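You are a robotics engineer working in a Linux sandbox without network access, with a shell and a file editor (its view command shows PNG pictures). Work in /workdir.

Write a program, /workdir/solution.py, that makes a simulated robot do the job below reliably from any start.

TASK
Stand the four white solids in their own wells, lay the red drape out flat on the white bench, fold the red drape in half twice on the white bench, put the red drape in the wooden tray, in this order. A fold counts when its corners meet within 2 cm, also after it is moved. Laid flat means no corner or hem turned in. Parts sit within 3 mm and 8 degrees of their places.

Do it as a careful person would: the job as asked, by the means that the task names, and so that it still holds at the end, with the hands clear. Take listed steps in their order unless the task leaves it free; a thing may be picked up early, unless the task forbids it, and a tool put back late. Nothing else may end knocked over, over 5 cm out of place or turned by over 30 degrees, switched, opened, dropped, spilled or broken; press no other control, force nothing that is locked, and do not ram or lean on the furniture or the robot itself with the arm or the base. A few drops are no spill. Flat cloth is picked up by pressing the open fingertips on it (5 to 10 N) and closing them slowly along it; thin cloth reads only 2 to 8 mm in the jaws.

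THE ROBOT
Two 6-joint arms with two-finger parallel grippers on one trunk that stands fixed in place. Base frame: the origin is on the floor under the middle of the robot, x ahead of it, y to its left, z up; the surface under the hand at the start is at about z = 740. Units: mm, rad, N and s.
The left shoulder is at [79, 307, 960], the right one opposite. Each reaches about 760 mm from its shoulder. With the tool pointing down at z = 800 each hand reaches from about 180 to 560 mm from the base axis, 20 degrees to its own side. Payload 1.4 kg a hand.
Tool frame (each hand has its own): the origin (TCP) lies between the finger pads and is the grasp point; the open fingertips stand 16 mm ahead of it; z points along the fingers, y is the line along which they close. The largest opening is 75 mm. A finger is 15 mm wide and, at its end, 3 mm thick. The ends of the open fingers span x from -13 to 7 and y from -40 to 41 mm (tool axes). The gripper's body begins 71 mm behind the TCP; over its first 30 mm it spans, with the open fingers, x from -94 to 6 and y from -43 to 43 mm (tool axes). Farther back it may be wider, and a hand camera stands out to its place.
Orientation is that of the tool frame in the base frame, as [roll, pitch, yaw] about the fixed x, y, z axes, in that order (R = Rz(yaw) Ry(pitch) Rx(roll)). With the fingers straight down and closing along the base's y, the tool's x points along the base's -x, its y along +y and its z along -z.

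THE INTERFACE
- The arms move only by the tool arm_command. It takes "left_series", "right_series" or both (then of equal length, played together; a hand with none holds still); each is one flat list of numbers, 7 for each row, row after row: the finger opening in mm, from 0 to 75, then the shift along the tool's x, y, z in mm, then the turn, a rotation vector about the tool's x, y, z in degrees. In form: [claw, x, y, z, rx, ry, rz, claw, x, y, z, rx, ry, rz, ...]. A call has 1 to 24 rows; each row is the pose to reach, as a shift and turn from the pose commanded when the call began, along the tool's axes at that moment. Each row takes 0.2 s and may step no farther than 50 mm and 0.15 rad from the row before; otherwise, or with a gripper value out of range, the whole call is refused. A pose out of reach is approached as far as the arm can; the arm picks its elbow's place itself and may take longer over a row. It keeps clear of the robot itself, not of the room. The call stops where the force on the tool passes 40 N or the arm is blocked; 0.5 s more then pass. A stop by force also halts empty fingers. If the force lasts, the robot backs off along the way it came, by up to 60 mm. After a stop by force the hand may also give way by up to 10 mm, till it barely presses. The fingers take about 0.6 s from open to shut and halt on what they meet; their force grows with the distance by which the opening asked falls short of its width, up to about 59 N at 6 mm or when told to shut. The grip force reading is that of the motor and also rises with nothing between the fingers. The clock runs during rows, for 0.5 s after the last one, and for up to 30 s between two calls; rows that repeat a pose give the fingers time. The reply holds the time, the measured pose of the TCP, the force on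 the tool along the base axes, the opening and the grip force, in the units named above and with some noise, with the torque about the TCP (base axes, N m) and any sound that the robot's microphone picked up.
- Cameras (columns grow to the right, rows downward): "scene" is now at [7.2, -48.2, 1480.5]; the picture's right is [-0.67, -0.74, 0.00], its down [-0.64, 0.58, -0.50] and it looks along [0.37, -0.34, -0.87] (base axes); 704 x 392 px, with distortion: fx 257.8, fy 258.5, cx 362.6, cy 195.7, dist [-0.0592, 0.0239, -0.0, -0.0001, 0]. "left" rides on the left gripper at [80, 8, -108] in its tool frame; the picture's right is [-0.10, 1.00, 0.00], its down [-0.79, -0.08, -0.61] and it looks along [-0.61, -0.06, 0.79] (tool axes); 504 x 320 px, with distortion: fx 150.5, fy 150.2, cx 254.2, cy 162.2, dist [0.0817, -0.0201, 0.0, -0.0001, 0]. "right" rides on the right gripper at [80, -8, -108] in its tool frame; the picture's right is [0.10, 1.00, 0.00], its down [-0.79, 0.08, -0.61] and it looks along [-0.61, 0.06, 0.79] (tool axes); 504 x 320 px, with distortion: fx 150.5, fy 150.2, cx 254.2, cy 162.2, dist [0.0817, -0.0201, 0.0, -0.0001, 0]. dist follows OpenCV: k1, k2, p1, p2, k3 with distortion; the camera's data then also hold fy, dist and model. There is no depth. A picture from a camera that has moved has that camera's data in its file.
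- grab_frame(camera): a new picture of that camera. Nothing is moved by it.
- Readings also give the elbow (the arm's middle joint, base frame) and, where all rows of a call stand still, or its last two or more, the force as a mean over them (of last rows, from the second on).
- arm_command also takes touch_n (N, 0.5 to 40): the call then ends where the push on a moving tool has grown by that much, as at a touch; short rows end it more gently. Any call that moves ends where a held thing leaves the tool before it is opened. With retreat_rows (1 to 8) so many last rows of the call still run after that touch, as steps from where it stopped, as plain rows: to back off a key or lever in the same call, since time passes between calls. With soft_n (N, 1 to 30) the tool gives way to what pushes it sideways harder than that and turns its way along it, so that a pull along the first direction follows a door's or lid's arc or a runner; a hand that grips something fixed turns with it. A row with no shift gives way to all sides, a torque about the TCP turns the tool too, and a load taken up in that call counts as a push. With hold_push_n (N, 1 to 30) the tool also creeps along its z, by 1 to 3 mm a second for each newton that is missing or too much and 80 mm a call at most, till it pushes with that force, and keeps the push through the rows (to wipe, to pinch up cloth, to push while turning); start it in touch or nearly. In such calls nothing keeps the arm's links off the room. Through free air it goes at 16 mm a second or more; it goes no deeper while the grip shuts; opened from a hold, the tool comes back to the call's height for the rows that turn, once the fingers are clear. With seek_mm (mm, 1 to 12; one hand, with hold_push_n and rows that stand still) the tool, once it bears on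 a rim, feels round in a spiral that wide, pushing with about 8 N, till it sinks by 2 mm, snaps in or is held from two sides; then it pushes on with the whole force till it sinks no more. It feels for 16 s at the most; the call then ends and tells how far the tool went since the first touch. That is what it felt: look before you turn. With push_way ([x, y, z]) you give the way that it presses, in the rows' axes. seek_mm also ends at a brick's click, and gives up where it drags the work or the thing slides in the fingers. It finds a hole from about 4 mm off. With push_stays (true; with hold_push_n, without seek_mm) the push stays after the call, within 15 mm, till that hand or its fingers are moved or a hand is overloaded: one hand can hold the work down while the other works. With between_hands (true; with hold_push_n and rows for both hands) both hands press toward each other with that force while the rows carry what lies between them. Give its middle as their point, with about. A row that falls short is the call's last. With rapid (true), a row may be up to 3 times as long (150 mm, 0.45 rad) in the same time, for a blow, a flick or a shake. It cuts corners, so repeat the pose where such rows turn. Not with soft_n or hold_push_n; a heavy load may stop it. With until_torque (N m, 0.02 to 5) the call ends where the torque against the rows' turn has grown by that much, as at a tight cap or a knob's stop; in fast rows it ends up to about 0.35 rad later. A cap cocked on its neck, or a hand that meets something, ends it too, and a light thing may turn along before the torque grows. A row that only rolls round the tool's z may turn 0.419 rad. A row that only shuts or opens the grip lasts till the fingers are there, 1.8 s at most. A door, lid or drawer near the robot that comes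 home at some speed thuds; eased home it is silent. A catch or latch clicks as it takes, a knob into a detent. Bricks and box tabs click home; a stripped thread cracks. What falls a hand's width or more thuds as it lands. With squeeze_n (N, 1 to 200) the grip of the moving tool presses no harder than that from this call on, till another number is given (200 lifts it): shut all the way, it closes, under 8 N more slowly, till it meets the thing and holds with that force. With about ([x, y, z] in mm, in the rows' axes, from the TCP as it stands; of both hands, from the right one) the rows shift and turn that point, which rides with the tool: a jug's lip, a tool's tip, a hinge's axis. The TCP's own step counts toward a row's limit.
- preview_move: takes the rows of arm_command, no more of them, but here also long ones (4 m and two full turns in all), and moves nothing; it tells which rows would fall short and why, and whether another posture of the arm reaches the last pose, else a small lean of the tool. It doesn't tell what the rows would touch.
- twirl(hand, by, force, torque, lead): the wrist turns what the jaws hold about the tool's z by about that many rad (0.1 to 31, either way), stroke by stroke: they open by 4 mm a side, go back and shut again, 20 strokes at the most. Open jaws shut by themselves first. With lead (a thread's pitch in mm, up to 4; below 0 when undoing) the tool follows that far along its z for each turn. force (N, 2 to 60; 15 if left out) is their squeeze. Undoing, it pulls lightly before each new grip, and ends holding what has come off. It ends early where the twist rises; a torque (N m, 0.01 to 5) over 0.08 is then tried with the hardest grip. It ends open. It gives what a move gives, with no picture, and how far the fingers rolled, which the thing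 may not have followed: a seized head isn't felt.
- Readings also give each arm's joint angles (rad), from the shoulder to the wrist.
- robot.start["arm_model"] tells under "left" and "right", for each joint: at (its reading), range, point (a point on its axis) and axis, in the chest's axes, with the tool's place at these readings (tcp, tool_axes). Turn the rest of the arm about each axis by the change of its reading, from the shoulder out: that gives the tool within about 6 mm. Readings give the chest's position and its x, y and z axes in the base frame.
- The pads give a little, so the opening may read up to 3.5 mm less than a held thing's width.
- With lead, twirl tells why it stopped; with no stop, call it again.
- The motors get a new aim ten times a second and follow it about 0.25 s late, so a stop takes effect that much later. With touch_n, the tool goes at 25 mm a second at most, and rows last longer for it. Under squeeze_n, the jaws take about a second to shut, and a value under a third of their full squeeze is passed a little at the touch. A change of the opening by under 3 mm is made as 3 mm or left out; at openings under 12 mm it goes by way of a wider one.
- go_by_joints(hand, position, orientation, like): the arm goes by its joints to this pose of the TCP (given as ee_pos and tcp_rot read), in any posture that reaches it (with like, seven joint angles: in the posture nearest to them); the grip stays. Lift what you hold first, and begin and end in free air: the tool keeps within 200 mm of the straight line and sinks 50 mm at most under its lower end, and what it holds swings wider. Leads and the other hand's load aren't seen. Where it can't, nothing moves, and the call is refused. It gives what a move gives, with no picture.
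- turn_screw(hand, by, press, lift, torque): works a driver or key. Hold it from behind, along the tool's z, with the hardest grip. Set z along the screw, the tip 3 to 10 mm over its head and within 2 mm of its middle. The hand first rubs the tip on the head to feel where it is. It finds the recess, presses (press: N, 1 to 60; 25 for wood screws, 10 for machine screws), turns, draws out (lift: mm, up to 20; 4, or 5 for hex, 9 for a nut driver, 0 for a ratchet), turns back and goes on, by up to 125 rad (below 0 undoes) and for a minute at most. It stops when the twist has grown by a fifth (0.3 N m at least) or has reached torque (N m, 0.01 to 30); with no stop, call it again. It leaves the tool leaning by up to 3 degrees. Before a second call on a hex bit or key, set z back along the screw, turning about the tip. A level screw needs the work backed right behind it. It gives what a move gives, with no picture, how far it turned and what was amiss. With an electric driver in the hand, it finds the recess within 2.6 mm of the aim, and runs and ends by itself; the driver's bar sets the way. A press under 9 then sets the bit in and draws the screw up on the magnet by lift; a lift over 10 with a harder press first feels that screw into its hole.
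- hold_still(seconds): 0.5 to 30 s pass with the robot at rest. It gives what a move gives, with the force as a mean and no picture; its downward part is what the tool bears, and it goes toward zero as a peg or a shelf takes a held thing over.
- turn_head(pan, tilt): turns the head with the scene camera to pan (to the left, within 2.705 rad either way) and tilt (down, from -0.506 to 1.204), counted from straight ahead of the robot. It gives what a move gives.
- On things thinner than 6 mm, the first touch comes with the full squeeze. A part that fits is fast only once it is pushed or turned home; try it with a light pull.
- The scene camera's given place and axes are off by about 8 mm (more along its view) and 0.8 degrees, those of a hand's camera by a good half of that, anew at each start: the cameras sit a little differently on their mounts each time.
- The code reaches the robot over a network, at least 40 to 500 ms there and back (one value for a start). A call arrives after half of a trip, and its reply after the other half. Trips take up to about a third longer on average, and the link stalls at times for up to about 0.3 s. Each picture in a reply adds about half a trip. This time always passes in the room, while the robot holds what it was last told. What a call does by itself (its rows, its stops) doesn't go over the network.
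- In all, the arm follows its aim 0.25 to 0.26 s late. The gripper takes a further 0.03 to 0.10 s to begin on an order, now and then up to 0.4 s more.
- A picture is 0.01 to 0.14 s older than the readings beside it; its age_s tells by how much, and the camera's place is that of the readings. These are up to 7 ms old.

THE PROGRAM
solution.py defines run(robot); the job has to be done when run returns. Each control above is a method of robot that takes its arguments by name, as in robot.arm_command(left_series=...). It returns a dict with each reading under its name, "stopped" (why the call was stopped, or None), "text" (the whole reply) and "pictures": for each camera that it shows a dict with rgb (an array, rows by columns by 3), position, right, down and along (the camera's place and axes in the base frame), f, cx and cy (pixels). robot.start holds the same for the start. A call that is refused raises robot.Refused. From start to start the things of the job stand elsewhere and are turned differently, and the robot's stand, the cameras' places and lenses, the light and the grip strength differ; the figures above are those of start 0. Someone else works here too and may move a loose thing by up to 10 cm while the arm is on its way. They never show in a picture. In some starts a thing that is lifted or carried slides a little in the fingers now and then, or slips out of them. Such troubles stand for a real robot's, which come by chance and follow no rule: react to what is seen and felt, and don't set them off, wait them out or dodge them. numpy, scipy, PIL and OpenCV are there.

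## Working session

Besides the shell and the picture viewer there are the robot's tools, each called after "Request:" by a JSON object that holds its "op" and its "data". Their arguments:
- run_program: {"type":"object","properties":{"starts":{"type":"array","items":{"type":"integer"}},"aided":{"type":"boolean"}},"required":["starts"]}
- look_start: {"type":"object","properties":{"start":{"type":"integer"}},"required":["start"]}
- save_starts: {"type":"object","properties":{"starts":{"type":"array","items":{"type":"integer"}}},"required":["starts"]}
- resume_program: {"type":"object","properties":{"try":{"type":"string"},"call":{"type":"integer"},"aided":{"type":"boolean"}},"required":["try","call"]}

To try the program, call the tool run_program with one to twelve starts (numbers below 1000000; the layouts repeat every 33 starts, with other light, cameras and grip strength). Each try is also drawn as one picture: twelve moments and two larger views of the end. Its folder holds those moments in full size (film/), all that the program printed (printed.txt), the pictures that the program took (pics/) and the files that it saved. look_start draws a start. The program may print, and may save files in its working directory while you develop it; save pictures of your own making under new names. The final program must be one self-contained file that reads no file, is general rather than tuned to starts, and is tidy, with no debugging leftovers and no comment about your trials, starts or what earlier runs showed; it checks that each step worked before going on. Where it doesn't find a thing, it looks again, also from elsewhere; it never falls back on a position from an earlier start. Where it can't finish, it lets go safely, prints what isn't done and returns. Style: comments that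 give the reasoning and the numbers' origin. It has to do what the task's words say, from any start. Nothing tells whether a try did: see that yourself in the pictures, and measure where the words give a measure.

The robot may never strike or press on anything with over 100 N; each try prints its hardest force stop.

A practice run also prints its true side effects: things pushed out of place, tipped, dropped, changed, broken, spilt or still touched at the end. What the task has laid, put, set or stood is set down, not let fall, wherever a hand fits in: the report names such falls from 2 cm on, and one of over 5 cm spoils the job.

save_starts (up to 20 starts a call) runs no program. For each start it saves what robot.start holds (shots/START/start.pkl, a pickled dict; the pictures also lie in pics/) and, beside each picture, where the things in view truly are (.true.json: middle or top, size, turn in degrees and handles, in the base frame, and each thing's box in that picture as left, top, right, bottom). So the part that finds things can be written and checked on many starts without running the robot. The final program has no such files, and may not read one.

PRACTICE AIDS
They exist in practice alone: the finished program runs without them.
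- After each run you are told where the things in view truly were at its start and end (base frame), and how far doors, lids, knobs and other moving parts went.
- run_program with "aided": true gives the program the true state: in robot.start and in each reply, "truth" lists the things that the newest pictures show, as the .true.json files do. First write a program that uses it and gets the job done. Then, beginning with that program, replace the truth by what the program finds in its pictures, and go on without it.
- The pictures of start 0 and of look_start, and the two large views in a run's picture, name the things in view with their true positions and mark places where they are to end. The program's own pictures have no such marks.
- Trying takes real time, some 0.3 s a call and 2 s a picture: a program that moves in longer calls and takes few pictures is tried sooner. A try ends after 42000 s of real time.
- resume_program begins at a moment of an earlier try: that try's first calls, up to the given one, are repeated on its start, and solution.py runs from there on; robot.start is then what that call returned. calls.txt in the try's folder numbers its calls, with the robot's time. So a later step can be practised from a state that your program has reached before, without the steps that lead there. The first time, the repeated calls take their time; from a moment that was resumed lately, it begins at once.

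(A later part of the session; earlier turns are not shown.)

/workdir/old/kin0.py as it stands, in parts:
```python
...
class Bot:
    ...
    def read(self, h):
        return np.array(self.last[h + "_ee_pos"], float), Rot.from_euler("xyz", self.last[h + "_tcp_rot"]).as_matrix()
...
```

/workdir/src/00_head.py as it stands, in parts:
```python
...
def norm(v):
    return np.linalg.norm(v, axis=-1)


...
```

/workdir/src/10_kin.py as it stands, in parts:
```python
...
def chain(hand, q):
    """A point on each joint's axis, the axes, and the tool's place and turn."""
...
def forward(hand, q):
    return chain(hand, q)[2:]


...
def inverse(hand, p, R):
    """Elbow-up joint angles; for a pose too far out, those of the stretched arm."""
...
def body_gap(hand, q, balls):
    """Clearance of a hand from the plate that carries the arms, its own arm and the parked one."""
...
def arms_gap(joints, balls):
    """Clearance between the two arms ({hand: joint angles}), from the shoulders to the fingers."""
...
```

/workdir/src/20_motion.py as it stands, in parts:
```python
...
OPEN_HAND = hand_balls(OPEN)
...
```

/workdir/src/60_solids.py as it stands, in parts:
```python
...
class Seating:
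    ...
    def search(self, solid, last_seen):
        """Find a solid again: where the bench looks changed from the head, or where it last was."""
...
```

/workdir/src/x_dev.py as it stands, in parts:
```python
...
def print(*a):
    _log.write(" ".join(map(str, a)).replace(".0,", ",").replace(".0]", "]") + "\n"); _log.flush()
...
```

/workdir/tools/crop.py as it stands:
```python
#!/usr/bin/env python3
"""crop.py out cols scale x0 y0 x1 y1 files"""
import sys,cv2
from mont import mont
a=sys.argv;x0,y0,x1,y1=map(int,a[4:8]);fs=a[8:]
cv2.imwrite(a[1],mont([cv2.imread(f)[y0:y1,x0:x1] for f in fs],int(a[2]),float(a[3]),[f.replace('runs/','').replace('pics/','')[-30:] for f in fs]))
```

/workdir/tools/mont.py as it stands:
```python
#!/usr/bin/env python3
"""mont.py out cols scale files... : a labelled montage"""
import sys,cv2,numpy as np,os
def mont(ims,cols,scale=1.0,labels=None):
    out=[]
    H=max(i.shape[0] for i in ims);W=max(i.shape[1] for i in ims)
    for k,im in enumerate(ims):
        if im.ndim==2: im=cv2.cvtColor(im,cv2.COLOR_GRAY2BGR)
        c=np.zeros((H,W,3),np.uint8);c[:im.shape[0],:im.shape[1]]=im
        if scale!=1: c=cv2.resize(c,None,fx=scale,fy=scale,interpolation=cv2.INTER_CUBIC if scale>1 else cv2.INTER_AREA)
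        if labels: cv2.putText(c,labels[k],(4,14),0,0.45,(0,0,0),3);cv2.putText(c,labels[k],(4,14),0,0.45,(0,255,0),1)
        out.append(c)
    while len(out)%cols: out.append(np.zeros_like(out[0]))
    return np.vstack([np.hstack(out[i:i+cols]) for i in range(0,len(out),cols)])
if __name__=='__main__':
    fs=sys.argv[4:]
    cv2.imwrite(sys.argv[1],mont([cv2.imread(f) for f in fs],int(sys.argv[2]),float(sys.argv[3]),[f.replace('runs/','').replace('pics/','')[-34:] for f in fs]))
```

```bash
cd /workdir; for d in runs/025_*; do echo == $d; grep -v "refind\|stretch\|pressed" $d/log.txt | cut -c1-200; done
```

```text
== runs/025_start1
site [415. 120. 740.] tray [ 326.3 -211.6  756. ] [ 326.3 -251.6  756. ]
shift tray [  0. -40.   0.] 0.96 right (array([-137.,    0.,   -2.]), np.float64(4.71238898038469), 5.0) 0 call 37
   width 4.8
DRAPE 0 [[483, 195, 740], [377, 268, 745], [440, 133, 741], [558, 116, 741]] open 0.23 top 811.0 call 53 real 83
  tip 0.12 d 4 ang 109 blunt 2.2 scat 1.1 rough 0.08 [np.float64(50.0), np.float64(24.0)]
  tip 0.03 d 9 ang 113 blunt 5.2 scat 1.6 rough 0.02 [np.float64(72.0), np.float64(24.0)]
area 0.214
  ! stopped in row 11 (left hand): the held thing left the tool; the commanded pose is now the measured one [3.3, 4.8]
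   widths [3, 2.1] call 68
DRAPE 1 [[332, 258, 742], [229, 305, 748], [276, -5, 741], [207, -66, 741]] open 0.34 top 788.0 call 91 real 327
  tip 0.00 d 7 ang 149 blunt 20.4 scat 3.1 rough 0.28 [np.float64(38.0), np.float64(24.0)]
  tip 0.86 d 3 ang 91 blunt 2.4 scat 0.3 rough 0.01 [np.float64(94.0), np.float64(312.0)]
area 0.248
  ! right hand out of reach, approached as far as the arm can: row 1 (row 1: the arm would meet the robot's body; short by 11.0 mm and 0.0 rad) [59.7, 60]
Traceback (most recent call last):
  File "solution.py", line 1930, in run
    try: main(Spy(robot))
         ~~~~^^^^^^^^^^^^
  File "solution.py", line 1975, in main
    if s.take(o): s.lay()
       ~~~~~~^^^
  File "solution.py", line 1863, in take
    self.hands.pinch(grips)
    ~~~~~~~~~~~~~~~~^^^^^^^
  File "solution.py", line 1767, in pinch
    cell.play({arm: arm.line(p + 25 * UP, R, 20) for arm, ((p, R), _) in grips.items()},
    ~~~~~~~~~^^^^^^^^^^^^^^^^^^^^^^^^^^^^^^^^^^^^^^^^^^^^^^^^^^^^^^^^^^^^^^^^^^^^^^^^^^^
  File "solution.py", line 362, in play
    self.follow(tracks)
    ~~~~~~~~~~~^^^^^^^^
  File "solution.py", line 394, in follow
    raise Stopped(trouble)
<run_path>.Stopped: right hand out of reach, approached as far as the arm can: row 1 (row 1: the arm would meet the robot's body; short by 11.0 mm and 0.0 rad)

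real 334
== runs/025_start11
site [415. 120. 740.] tray [ 355.2 -187.7  756. ] [ 355.2 -257.7  756. ]
shift tray [  0. -70.   0.] 0.96 right (array([-137.,    0.,   -2.]), np.float64(4.71238898038469), 5.0) 0 call 38
   width 4.8
DRAPE 0 [[461, 298, 740], [354, 370, 741], [413, 244, 743], [533, 193, 741]] open 0.21 top 809.0 call 54 real 98
  tip 0.00 d 2 ang 118 blunt 3.7 scat 2.3 rough 0.13 [np.float64(24.0), np.float64(24.0)]
  tip 0.48 d 88 ang 84 blunt 5.0 scat 0.5 rough 0.05 [np.float64(110.0), np.float64(38.0)]
  tip 0.00 d 7 ang 124 blunt 4.7 scat 1.8 rough 0.07 [np.float64(24.0), np.float64(38.0)]
area 0.208
   widths [2.5, 2.8] call 66
  ! stopped in row 6 (left hand): the arm was blocked (arm near the other arm); the commanded pose is now the measured one [2.5, 2.5]
  ! stopped in row 3 (left hand): the arm was blocked (arm near the other arm); the commanded pose is now the measured one [2.5, 2.5]
  ! stopped in row 2 (left hand): the arm was blocked (arm near the other arm); the commanded pose is now the measured one [2.5, 2.5]
  ! stopped in row 2 (left hand): the arm was blocked (arm near the other arm); the commanded pose is now the measured one [2.5, 2.5]
Traceback (most recent call last):
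  File "solution.py", line 1930, in run
    try: main(Spy(robot))
         ~~~~^^^^^^^^^^^^
  File "solution.py", line 1975, in main
    if s.take(o): s.lay()
                  ~~~~~^^
  File "solution.py", line 1886, in lay
    hands.carry(ways((near + 50, span, 30), (near, span, 8)), upright, step=20)
    ~~~~~~~~~~~^^^^^^^^^^^^^^^^^^^^^^^^^^^^^^^^^^^^^^^^^^^^^^^^^^^^^^^^^^^^^^^^
  File "solution.py", line 1788, in carry
    self.cell.play(paths, **options)
    ~~~~~~~~~~~~~~^^^^^^^^^^^^^^^^^^
  File "solution.py", line 362, in play
    self.follow(tracks)
    ~~~~~~~~~~~^^^^^^^^
  File "solution.py", line 394, in follow
    raise Stopped(trouble)
<run_path>.Stopped: stopped in row 2 (left hand): the arm was blocked (arm near the other arm); the commanded pose is now the measured one

real 384
== runs/025_start13
site [415. 120. 740.] tray [ 336.4 -213.4  756. ] [ 336.4 -268.4  756. ]
shift tray [  0. -55.   0.] 0.96 right (array([ 35., 137.,  -2.]), np.float64(0.0), 5.0) 0 call 47
   width 4.8
DRAPE 0 [[489, 214, 741], [359, 281, 741], [456, 122, 743], [552, 99, 741]] open 0.24 top 802.0 call 63 real 95
  tip 0.75 d 3 ang 93 blunt 2.0 scat 0.4 rough 0.03 [np.float64(52.0), np.float64(60.0)]
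  tip 0.15 d 98 ang 106 blunt 3.0 scat 1.4 rough 0.05 [np.float64(28.0), np.float64(88.0)]
area 0.240
   widths [2.4, 3.1] call 75
  ! stopped in row 5 (right hand): the arm was blocked; the commanded pose is now the measured one [2.4, 3.1]
DRAPE 1 [[447, 178, 750], [212, 313, 741], [293, 40, 741], [232, -59, 740]] open 0.49 top 785.0 call 101 real 365
  tip 0.79 d 9 ang 85 blunt 2.1 scat 0.4 rough 0.03 [np.float64(238.0), np.float64(326.0)]
  tip 0.00 d 4 ang 54 blunt 9.9 scat 2.5 rough 0.04 [np.float64(24.0), np.float64(44.0)]
area 0.428
   widths [1.7, 2] call 111
  ! right hand out of reach, approached as far as the arm can: row 14 (row 14: the arm would meet the robot's body; short by 5.0 mm and 0.175 rad) [1.7, 2]
Traceback (most recent call last):
  File "solution.py", line 1930, in run
    try: main(Spy(robot))
         ~~~~^^^^^^^^^^^^
  File "solution.py", line 1975, in main
    if s.take(o): s.lay()
                  ~~~~~^^
  File "solution.py", line 1886, in lay
    hands.carry(ways((near + 50, span, 30), (near, span, 8)), upright, step=20)
    ~~~~~~~~~~~^^^^^^^^^^^^^^^^^^^^^^^^^^^^^^^^^^^^^^^^^^^^^^^^^^^^^^^^^^^^^^^^
  File "solution.py", line 1788, in carry
    self.cell.play(paths, **options)
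    ~~~~~~~~~~~~~~^^^^^^^^^^^^^^^^^^
  File "solution.py", line 362, in play
    self.follow(tracks)
    ~~~~~~~~~~~^^^^^^^^
  File "solution.py", line 394, in follow
    raise Stopped(trouble)
<run_path>.Stopped: right hand out of reach, approached as far as the arm can: row 14 (row 14: the arm would meet the robot's body; short by 5.0 mm and 0.175 rad)

real 581
== runs/025_start21
site [415. 120. 740.] tray [ 385.8 -136.2  756. ] [ 385.8 -256.2  756. ]
shift tray [   0. -120.    0.] 0.97 right (array([  -0., -137.,   -2.]), np.float64(6.283185307179586), 5.0) 0 call 46
   width 4.8
DRAPE 0 [[393, 128, 741], [284, 193, 741], [386, 23, 741], [491, 45, 741]] open 0.25 top 809.0 call 60 real 108
  tip 0.34 d 1 ang 105 blunt 0.5 scat 0.7 rough 0.03 [np.float64(52.0), np.float64(68.0)]
  tip 0.40 d 57 ang 104 blunt 1.4 scat 0.3 rough 0.02 [np.float64(42.0), np.float64(54.0)]
  tip 0.35 d 82 ang 103 blunt 4.4 scat 0.5 rough 0.07 [np.float64(152.0), np.float64(92.0)]
  tip 0.04 d 16 ang 110 blunt 3.0 scat 2.0 rough 0.08 [np.float64(70.0), np.float64(24.0)]
area 0.228
   widths [2.5, 2.5] call 72
DRAPE 1 [[487, 333, 741], [249, 298, 741], [272, -3, 741], [453, -18, 741]] open 0.66 top 778.0 call 93 real 348
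  tip 0.79 d 3 ang 90 blunt 3.6 scat 0.2 rough 0.03 [np.float64(216.0), np.float64(322.0)]
  tip 0.26 d 5 ang 89 blunt 4.2 scat 0.8 rough 0.17 [np.float64(34.0), np.float64(36.0)]
  tip 0.29 d 72 ang 104 blunt 3.7 scat 0.7 rough 0.09 [np.float64(254.0), np.float64(102.0)]
area 0.628
   widths [2.2, 7.3] call 105
DRAPE 2 [[212, 353, 741], [471, 126, 741], [265, -81, 742], [443, 67, 741]] open 0.39 top 770.0 call 123 real 598
  tip 0.00 d 14 ang 53 blunt 8.2 scat 0.9 rough 0.12 [np.float64(36.0), np.float64(40.0)]
  tip 0.00 d 19 ang 143 blunt 3.7 scat 2.1 rough 0.17 [np.float64(388.0), np.float64(28.0)]
  tip 0.29 d 38 ang 87 blunt 4.5 scat 1.1 rough 0.16 [np.float64(254.0), np.float64(32.0)]
  tip 0.00 d 7 ang 153 blunt 11.8 scat 2.0 rough 0.22 [np.float64(24.0), np.float64(250.0)]
  tip 0.64 d 2 ang 98 blunt 3.2 scat 0.4 rough 0.01 [np.float64(290.0), np.float64(54.0)]
area 0.355
  ! stopped in row 11 (left hand): the held thing left the tool; the commanded pose is now the measured one [5.3, 5]
   widths [0, 2.5] call 138
   widths [2.2] call 144
  ! left hand out of reach, approached as far as the arm can: row 9 (row 9: the arm would meet the other arm; short by 9.0 mm and 0.052 rad) [2.2, 2.2]
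Traceback (most recent call last):
  File "solution.py", line 1930, in run
    try: main(Spy(robot))
         ~~~~^^^^^^^^^^^^
  File "solution.py", line 1975, in main
    if s.take(o): s.lay()
                  ~~~~~^^
  File "solution.py", line 1886, in lay
    hands.carry(ways((near + 50, span, 30), (near, span, 8)), upright, step=20)
    ~~~~~~~~~~~^^^^^^^^^^^^^^^^^^^^^^^^^^^^^^^^^^^^^^^^^^^^^^^^^^^^^^^^^^^^^^^^
  File "solution.py", line 1788, in carry
    self.cell.play(paths, **options)
    ~~~~~~~~~~~~~~^^^^^^^^^^^^^^^^^^
  File "solution.py", line 362, in play
    self.follow(tracks)
    ~~~~~~~~~~~^^^^^^^^
  File "solution.py", line 394, in follow
    raise Stopped(trouble)
<run_path>.Stopped: left hand out of reach, approached as far as the arm can: row 9 (row 9: the arm would meet the other arm; short by 9.0 mm and 0.052 rad)

real 848
== runs/025_start23
site [415. 120. 740.] tray [ 412.  -215.3  756. ] [ 412.  -250.3  756. ]
shift tray [  0. -35.   0.] 0.98 right (array([-137.,    0.,   -2.]), np.float64(4.71238898038469), 5.0) 0 call 47
   width 4.7
DRAPE 0 [[488, 272, 741], [378, 354, 741], [435, 191, 741], [576, 165, 741]] open 0.25 top 799.0 call 63 real 102
  tip 0.17 d 2 ang 103 blunt 1.7 scat 1.5 rough 0.06 [np.float64(50.0), np.float64(28.0)]
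  tip 0.42 d 101 ang 100 blunt 4.8 scat 0.6 rough 0.04 [np.float64(122.0), np.float64(92.0)]
  tip 0.12 d 77 ang 111 blunt 3.3 scat 0.8 rough 0.08 [np.float64(58.0), np.float64(120.0)]
  tip 0.54 d 2 ang 87 blunt 4.9 scat 0.3 rough 0.05 [np.float64(52.0), np.float64(62.0)]
area 0.240
  ! stopped in row 11 (right hand): the held thing left the tool; the commanded pose is now the measured one [4.7, 5.8]
   widths [2.2, 2.9] call 78
  ! right hand out of reach, approached as far as the arm can: row 14 (row 14: the arm would meet the robot's body; short by 2.0 mm and 0.105 rad) [2.2, 2.5]
Traceback (most recent call last):
  File "solution.py", line 1930, in run
    try: main(Spy(robot))
         ~~~~^^^^^^^^^^^^
  File "solution.py", line 1975, in main
    if s.take(o): s.lay()
                  ~~~~~^^
  File "solution.py", line 1886, in lay
    hands.carry(ways((near + 50, span, 30), (near, span, 8)), upright, step=20)
    ~~~~~~~~~~~^^^^^^^^^^^^^^^^^^^^^^^^^^^^^^^^^^^^^^^^^^^^^^^^^^^^^^^^^^^^^^^^
  File "solution.py", line 1788, in carry
    self.cell.play(paths, **options)
    ~~~~~~~~~~~~~~^^^^^^^^^^^^^^^^^^
  File "solution.py", line 362, in play
    self.follow(tracks)
    ~~~~~~~~~~~^^^^^^^^
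  File "solution.py", line 394, in follow
    raise Stopped(trouble)
<run_path>.Stopped: right hand out of reach, approached as far as the arm can: row 14 (row 14: the arm would meet the robot's body; short by 2.0 mm and 0.105 rad)

real 329
== runs/025_start3
site [415. 100. 740.] tray [ 343.2 -281.9  756. ] [ 343.2 -281.9  756. ]
DRAPE 0 [[412, 154, 741], [303, 226, 741], [370, 54, 741], [491, 42, 741]] open 0.25 top 808.0 call 47 real 81
  tip 0.17 d 2 ang 104 blunt 1.9 scat 1.4 rough 0.04 [np.float64(52.0), np.float64(28.0)]
  tip 0.32 d 83 ang 101 blunt 4.2 scat 0.5 rough 0.14 [np.float64(142.0), np.float64(76.0)]
  tip 0.29 d 3 ang 101 blunt 4.3 scat 0.8 rough 0.08 [np.float64(60.0), np.float64(40.0)]
area 0.233
   widths [2.3, 2.2] call 59
DRAPE 1 [[454, 220, 741], [301, 272, 741], [255, -57, 742], [490, -81, 742]] open 0.61 top 772.0 call 82 real 344
  tip 0.18 d 31 ang 81 blunt 6.7 scat 1.1 rough 0.05 [np.float64(38.0), np.float64(36.0)]
  tip 0.23 d 64 ang 103 blunt 6.2 scat 0.8 rough 0.07 [np.float64(292.0), np.float64(94.0)]
  tip 0.82 d 4 ang 90 blunt 3.1 scat 0.2 rough 0.04 [np.float64(56.0), np.float64(288.0)]
area 0.586
   widths [2.9, 3.1] call 94
DRAPE 2 [[382, 173, 756], [216, 272, 773], [457, 96, 741], [232, -113, 741]] open 0.41 top 774.0 call 112 real 587
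  tip 0.76 d 4 ang 89 blunt 3.8 scat 0.3 rough 0.01 [np.float64(84.0), np.float64(294.0)]
  tip 0.00 d 15 ang 140 blunt 13.5 scat 2.8 rough 0.28 [np.float64(176.0), np.float64(24.0)]
  tip 0.00 d 4 ang 136 blunt 11.4 scat 2.2 rough 0.32 [np.float64(24.0), np.float64(34.0)]
area 0.380
   widths [3.8, 2] call 124
DRAPE 3 [[195, 137, 755], [206, 276, 754], [242, -74, 744], [455, 112, 756]] open 0.37 top 791.0 call 143 real 840
  tip 0.01 d 17 ang 117 blunt 5.3 scat 2.2 rough 0.10 [np.float64(64.0), np.float64(24.0)]
  tip 0.12 d 41 ang 99 blunt 4.7 scat 1.6 rough 0.06 [np.float64(30.0), np.float64(32.0)]
  tip 0.00 d 6 ang 136 blunt 12.6 scat 1.7 rough 0.27 [np.float64(24.0), np.float64(30.0)]
area 0.355
real 840
```

```bash
cd /workdir && python3 tools/crop.py v/a.png 5 0.62 400 130 940 560 $(for s in 3 21 13; do ls runs/025_start$s/dbg_*{take,hang,end}.jpg 2>/dev/null | sort; done); grep stretch runs/025_start3/log.txt
```

```text
   stretch 147 153 [-6.3  0.2 -5.5] [-1.   0.2 -3. ]
   stretch 171 176 [ 5.8 -2.5  7. ] [7.  4.9 6.8]
   stretch 195 200 [ 5.9 -1.8  5.9] [6.4 4.5 7.2]
   stretch 219 223 [ 4.2 -2.3  4.2] [6.1 5.3 7.1]
   stretch 243 247 [ 5.2 -2.1  5.4] [6.4 5.1 6.8]
   stretch 267 270 [ 4.2 -1.5  3.4] [6.  3.6 7.3]
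   stretch 291 286 [-0.2 -2.1 -1.7] [6.4 4.5 6.3]
   stretch 315 293 [-3.6 -4.  -5.4] [6.1 6.4 7.8]
   stretch 315 313 [4.7 0.4 5.6] [2.1 1.8 0.6]
   stretch 339 328 [ 1.5 -3.3  0.4] [3.9 4.6 5. ]
   stretch 363 340 [ 3.2 -3.6  2.9] [6.6 6.  7. ]
   stretch 217 225 [-0.7  0.6 -2.2] [-1.3 -0.9 -5.1]
   stretch 241 247 [ 5.  -2.7  4.8] [5.9 5.6 6.6]
   stretch 265 256 [ 4.9 -3.7  4.6] [6.2 5.3 7. ]
   stretch 289 262 [ 3.7 -4.6  3.9] [5.6 7.6 7. ]
```

View /workdir/v/a.png

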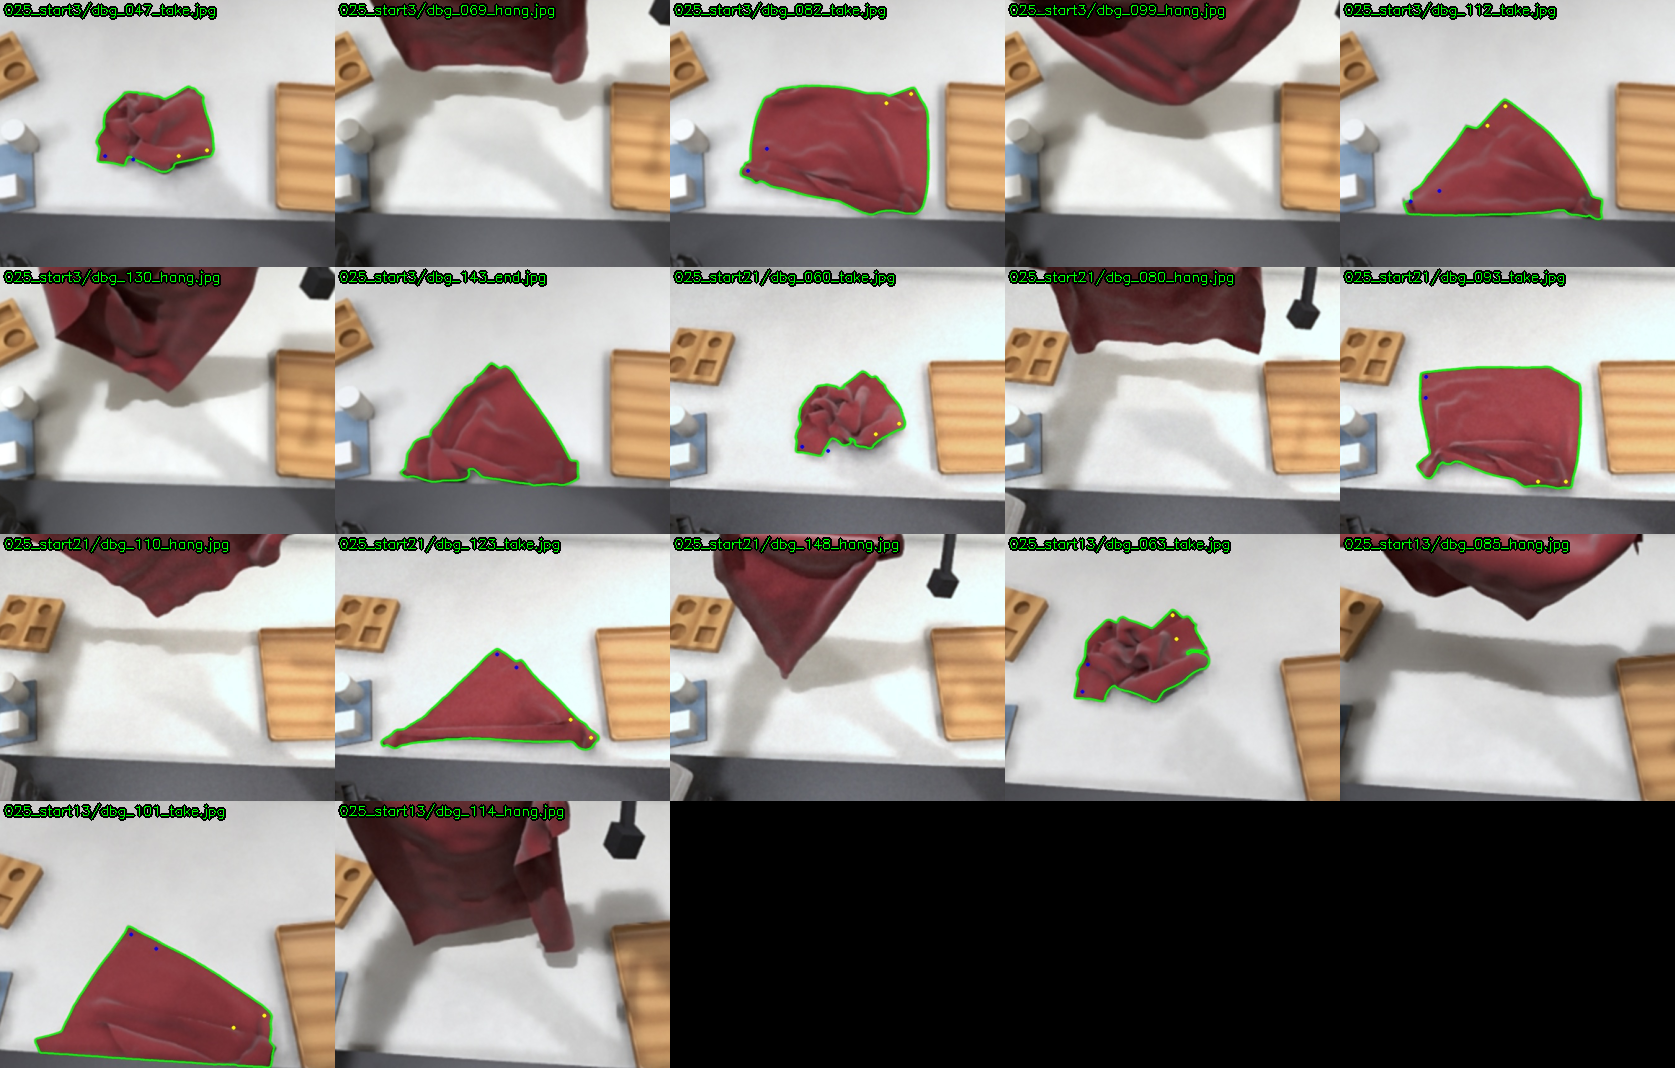

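```bash
cd /workdir && export OMP_NUM_THREADS=1 && cat > /tmp/t2.py <<'E'
exec(open('/workdir/tools/lib.py').read())
import ast
for s,h in ((1,'right'),(13,'right'),(23,'right'),(11,'left'),(21,'left')):
    l=open('/workdir/runs/025_start%d/texts.txt'%s).read().splitlines()[-1]
    t=ast.literal_eval(l.split(' ',2)[2])['text']
    Q={}
    for hh in ('left','right'):
        p=np.array(eval(re.search(hh+r'_ee_pos: (\[.*?\])',t)[1])); r=eval(re.search(hh+r'_tcp_rot: (\[.*?\])',t)[1])
        R=Rotation.from_euler('xyz',r).as_matrix(); Q[hh]=q=inverse(hh,p,R)
        if hh==h: print(s,h,p,'z',R[:,2],'x',R[:,0],'q',q,'gap %.0f'%body_gap(h,q,OPEN_HAND),'cam',p+R@[80,0,-108],'\n   ',chain(h,q)[0][1:5].round().tolist())
    print('   arms gap %.0f'%arms_gap(Q,OPEN_HAND), norm(forward('left',Q['left'])[0]-forward('right',Q['right'])[0]))
E
python3 /tmp/t2.py; ls runs/025_start23/film; python3 tools/mont.py v/a.png 3 0.55 runs/025_start3/dbg_0{55,56}_press.jpg runs/025_start3/dbg_0{74,75}_down.jpg runs/025_start3/dbg_07{7,8}_opened.jpg 2>&1 | tail -1; ls runs/025_start3/*.jpg | head -12
```

```text
1 right [194.3 -56.8 845.1] z [-0.52 -0.28 -0.81] x [-0.74 -0.32  0.59] q [0.88 0.84 1.48 1.42 1.35 0.39] gap 31 cam [190.38 -52.19 979.37] 
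    [[73.0, -285.0, 960.0], [198.0, -134.0, 1137.0], [339.0, 36.0, 1015.0], [313.0, 4.0, 954.0]]
   arms gap 76 293.2511892559005
13 right [233.7  19.2 779.1] z [ 0.18  0.3  -0.94] x [-0.98  0.04 -0.18] q [0.96 0.44 2.21 0.14 1.55 0.98] gap -26 cam [135.35  -9.35 866.14] 
    [[71.0, -284.0, 960.0], [135.0, -192.0, 1199.0], [232.0, -53.0, 1012.0], [247.0, -32.0, 943.0]]
   arms gap 96 198.01883748775012
23 right [232.6  -9.8 768.4] z [ 0.11  0.16 -0.98] x [-0.99 -0.05 -0.12] q [0.93 0.49 2.14 0.32 1.56 0.87] gap -26 cam [141.17 -31.19 864.57] 
    [[72.0, -284.0, 960.0], [146.0, -185.0, 1193.0], [249.0, -46.0, 1009.0], [258.0, -34.0, 937.0]]
   arms gap 151 264.22392018891856
11 left [271.1 201.2 780.2] z [-0.05  0.   -1.  ] x [-1.    0.03  0.05] q [0.36 0.38 2.27 0.54 1.55 0.34] gap 14 cam [197.07 203.   892.36] 
    [[79.0, 293.0, 960.0], [170.0, 258.0, 1205.0], [328.0, 198.0, 1018.0], [324.0, 200.0, 944.0]]
   arms gap 35 162.0818928813455
21 left [244.2 223.7 767.6] z [-0.34  0.11 -0.93] x [-0.94 -0.02  0.34] q [0.32 0.61 2.12 0.78 1.56 0.32] gap 27 cam [205.94 211.   895.81] 
    [[79.0, 294.0, 960.0], [222.0, 247.0, 1177.0], [368.0, 199.0, 977.0], [342.0, 207.0, 908.0]]
   arms gap 4 211.6335275895574
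00_0s.png
01_7s.png
02_29s.png
03_43s.png
04_70s.png
05_83s.png
06_104s.png
07_117s.png
08_132s.png
09_152s.png
10_179s.png
11_193s.png
AttributeError: 'NoneType' object has no attribute 'shape'
runs/025_start3/dbg_047_take.jpg
runs/025_start3/dbg_056_press.jpg
runs/025_start3/dbg_057_press.jpg
runs/025_start3/dbg_069_hang.jpg
runs/025_start3/dbg_073_laid.jpg
runs/025_start3/dbg_075_down.jpg
runs/025_start3/dbg_076_down.jpg
runs/025_start3/dbg_078_opened.jpg
runs/025_start3/dbg_079_opened.jpg
runs/025_start3/dbg_082_take.jpg
runs/025_start3/dbg_091_press.jpg
runs/025_start3/dbg_092_press.jpg
```

```bash
cd /workdir && python3 tools/crop.py v/a.png 3 0.75 180 60 880 520 runs/025_start21/dbg_10{2,3}_press.jpg runs/025_start21/dbg_11{6,7}_down.jpg runs/025_start21/dbg_1{19,20}_opened.jpg; ls runs/025_start21/*.jpg | tr '\n' ' ' | sed 's/runs.025_start21.//g'
```

```text
dbg_060_take.jpg dbg_069_press.jpg dbg_070_press.jpg dbg_080_hang.jpg dbg_084_laid.jpg dbg_086_down.jpg dbg_087_down.jpg dbg_089_opened.jpg dbg_090_opened.jpg dbg_093_take.jpg dbg_102_press.jpg dbg_103_press.jpg dbg_110_hang.jpg dbg_114_laid.jpg dbg_116_down.jpg dbg_117_down.jpg dbg_119_opened.jpg dbg_120_opened.jpg dbg_123_take.jpg dbg_132_press.jpg dbg_133_press.jpg dbg_142_press.jpg dbg_148_hang.jpg 
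```

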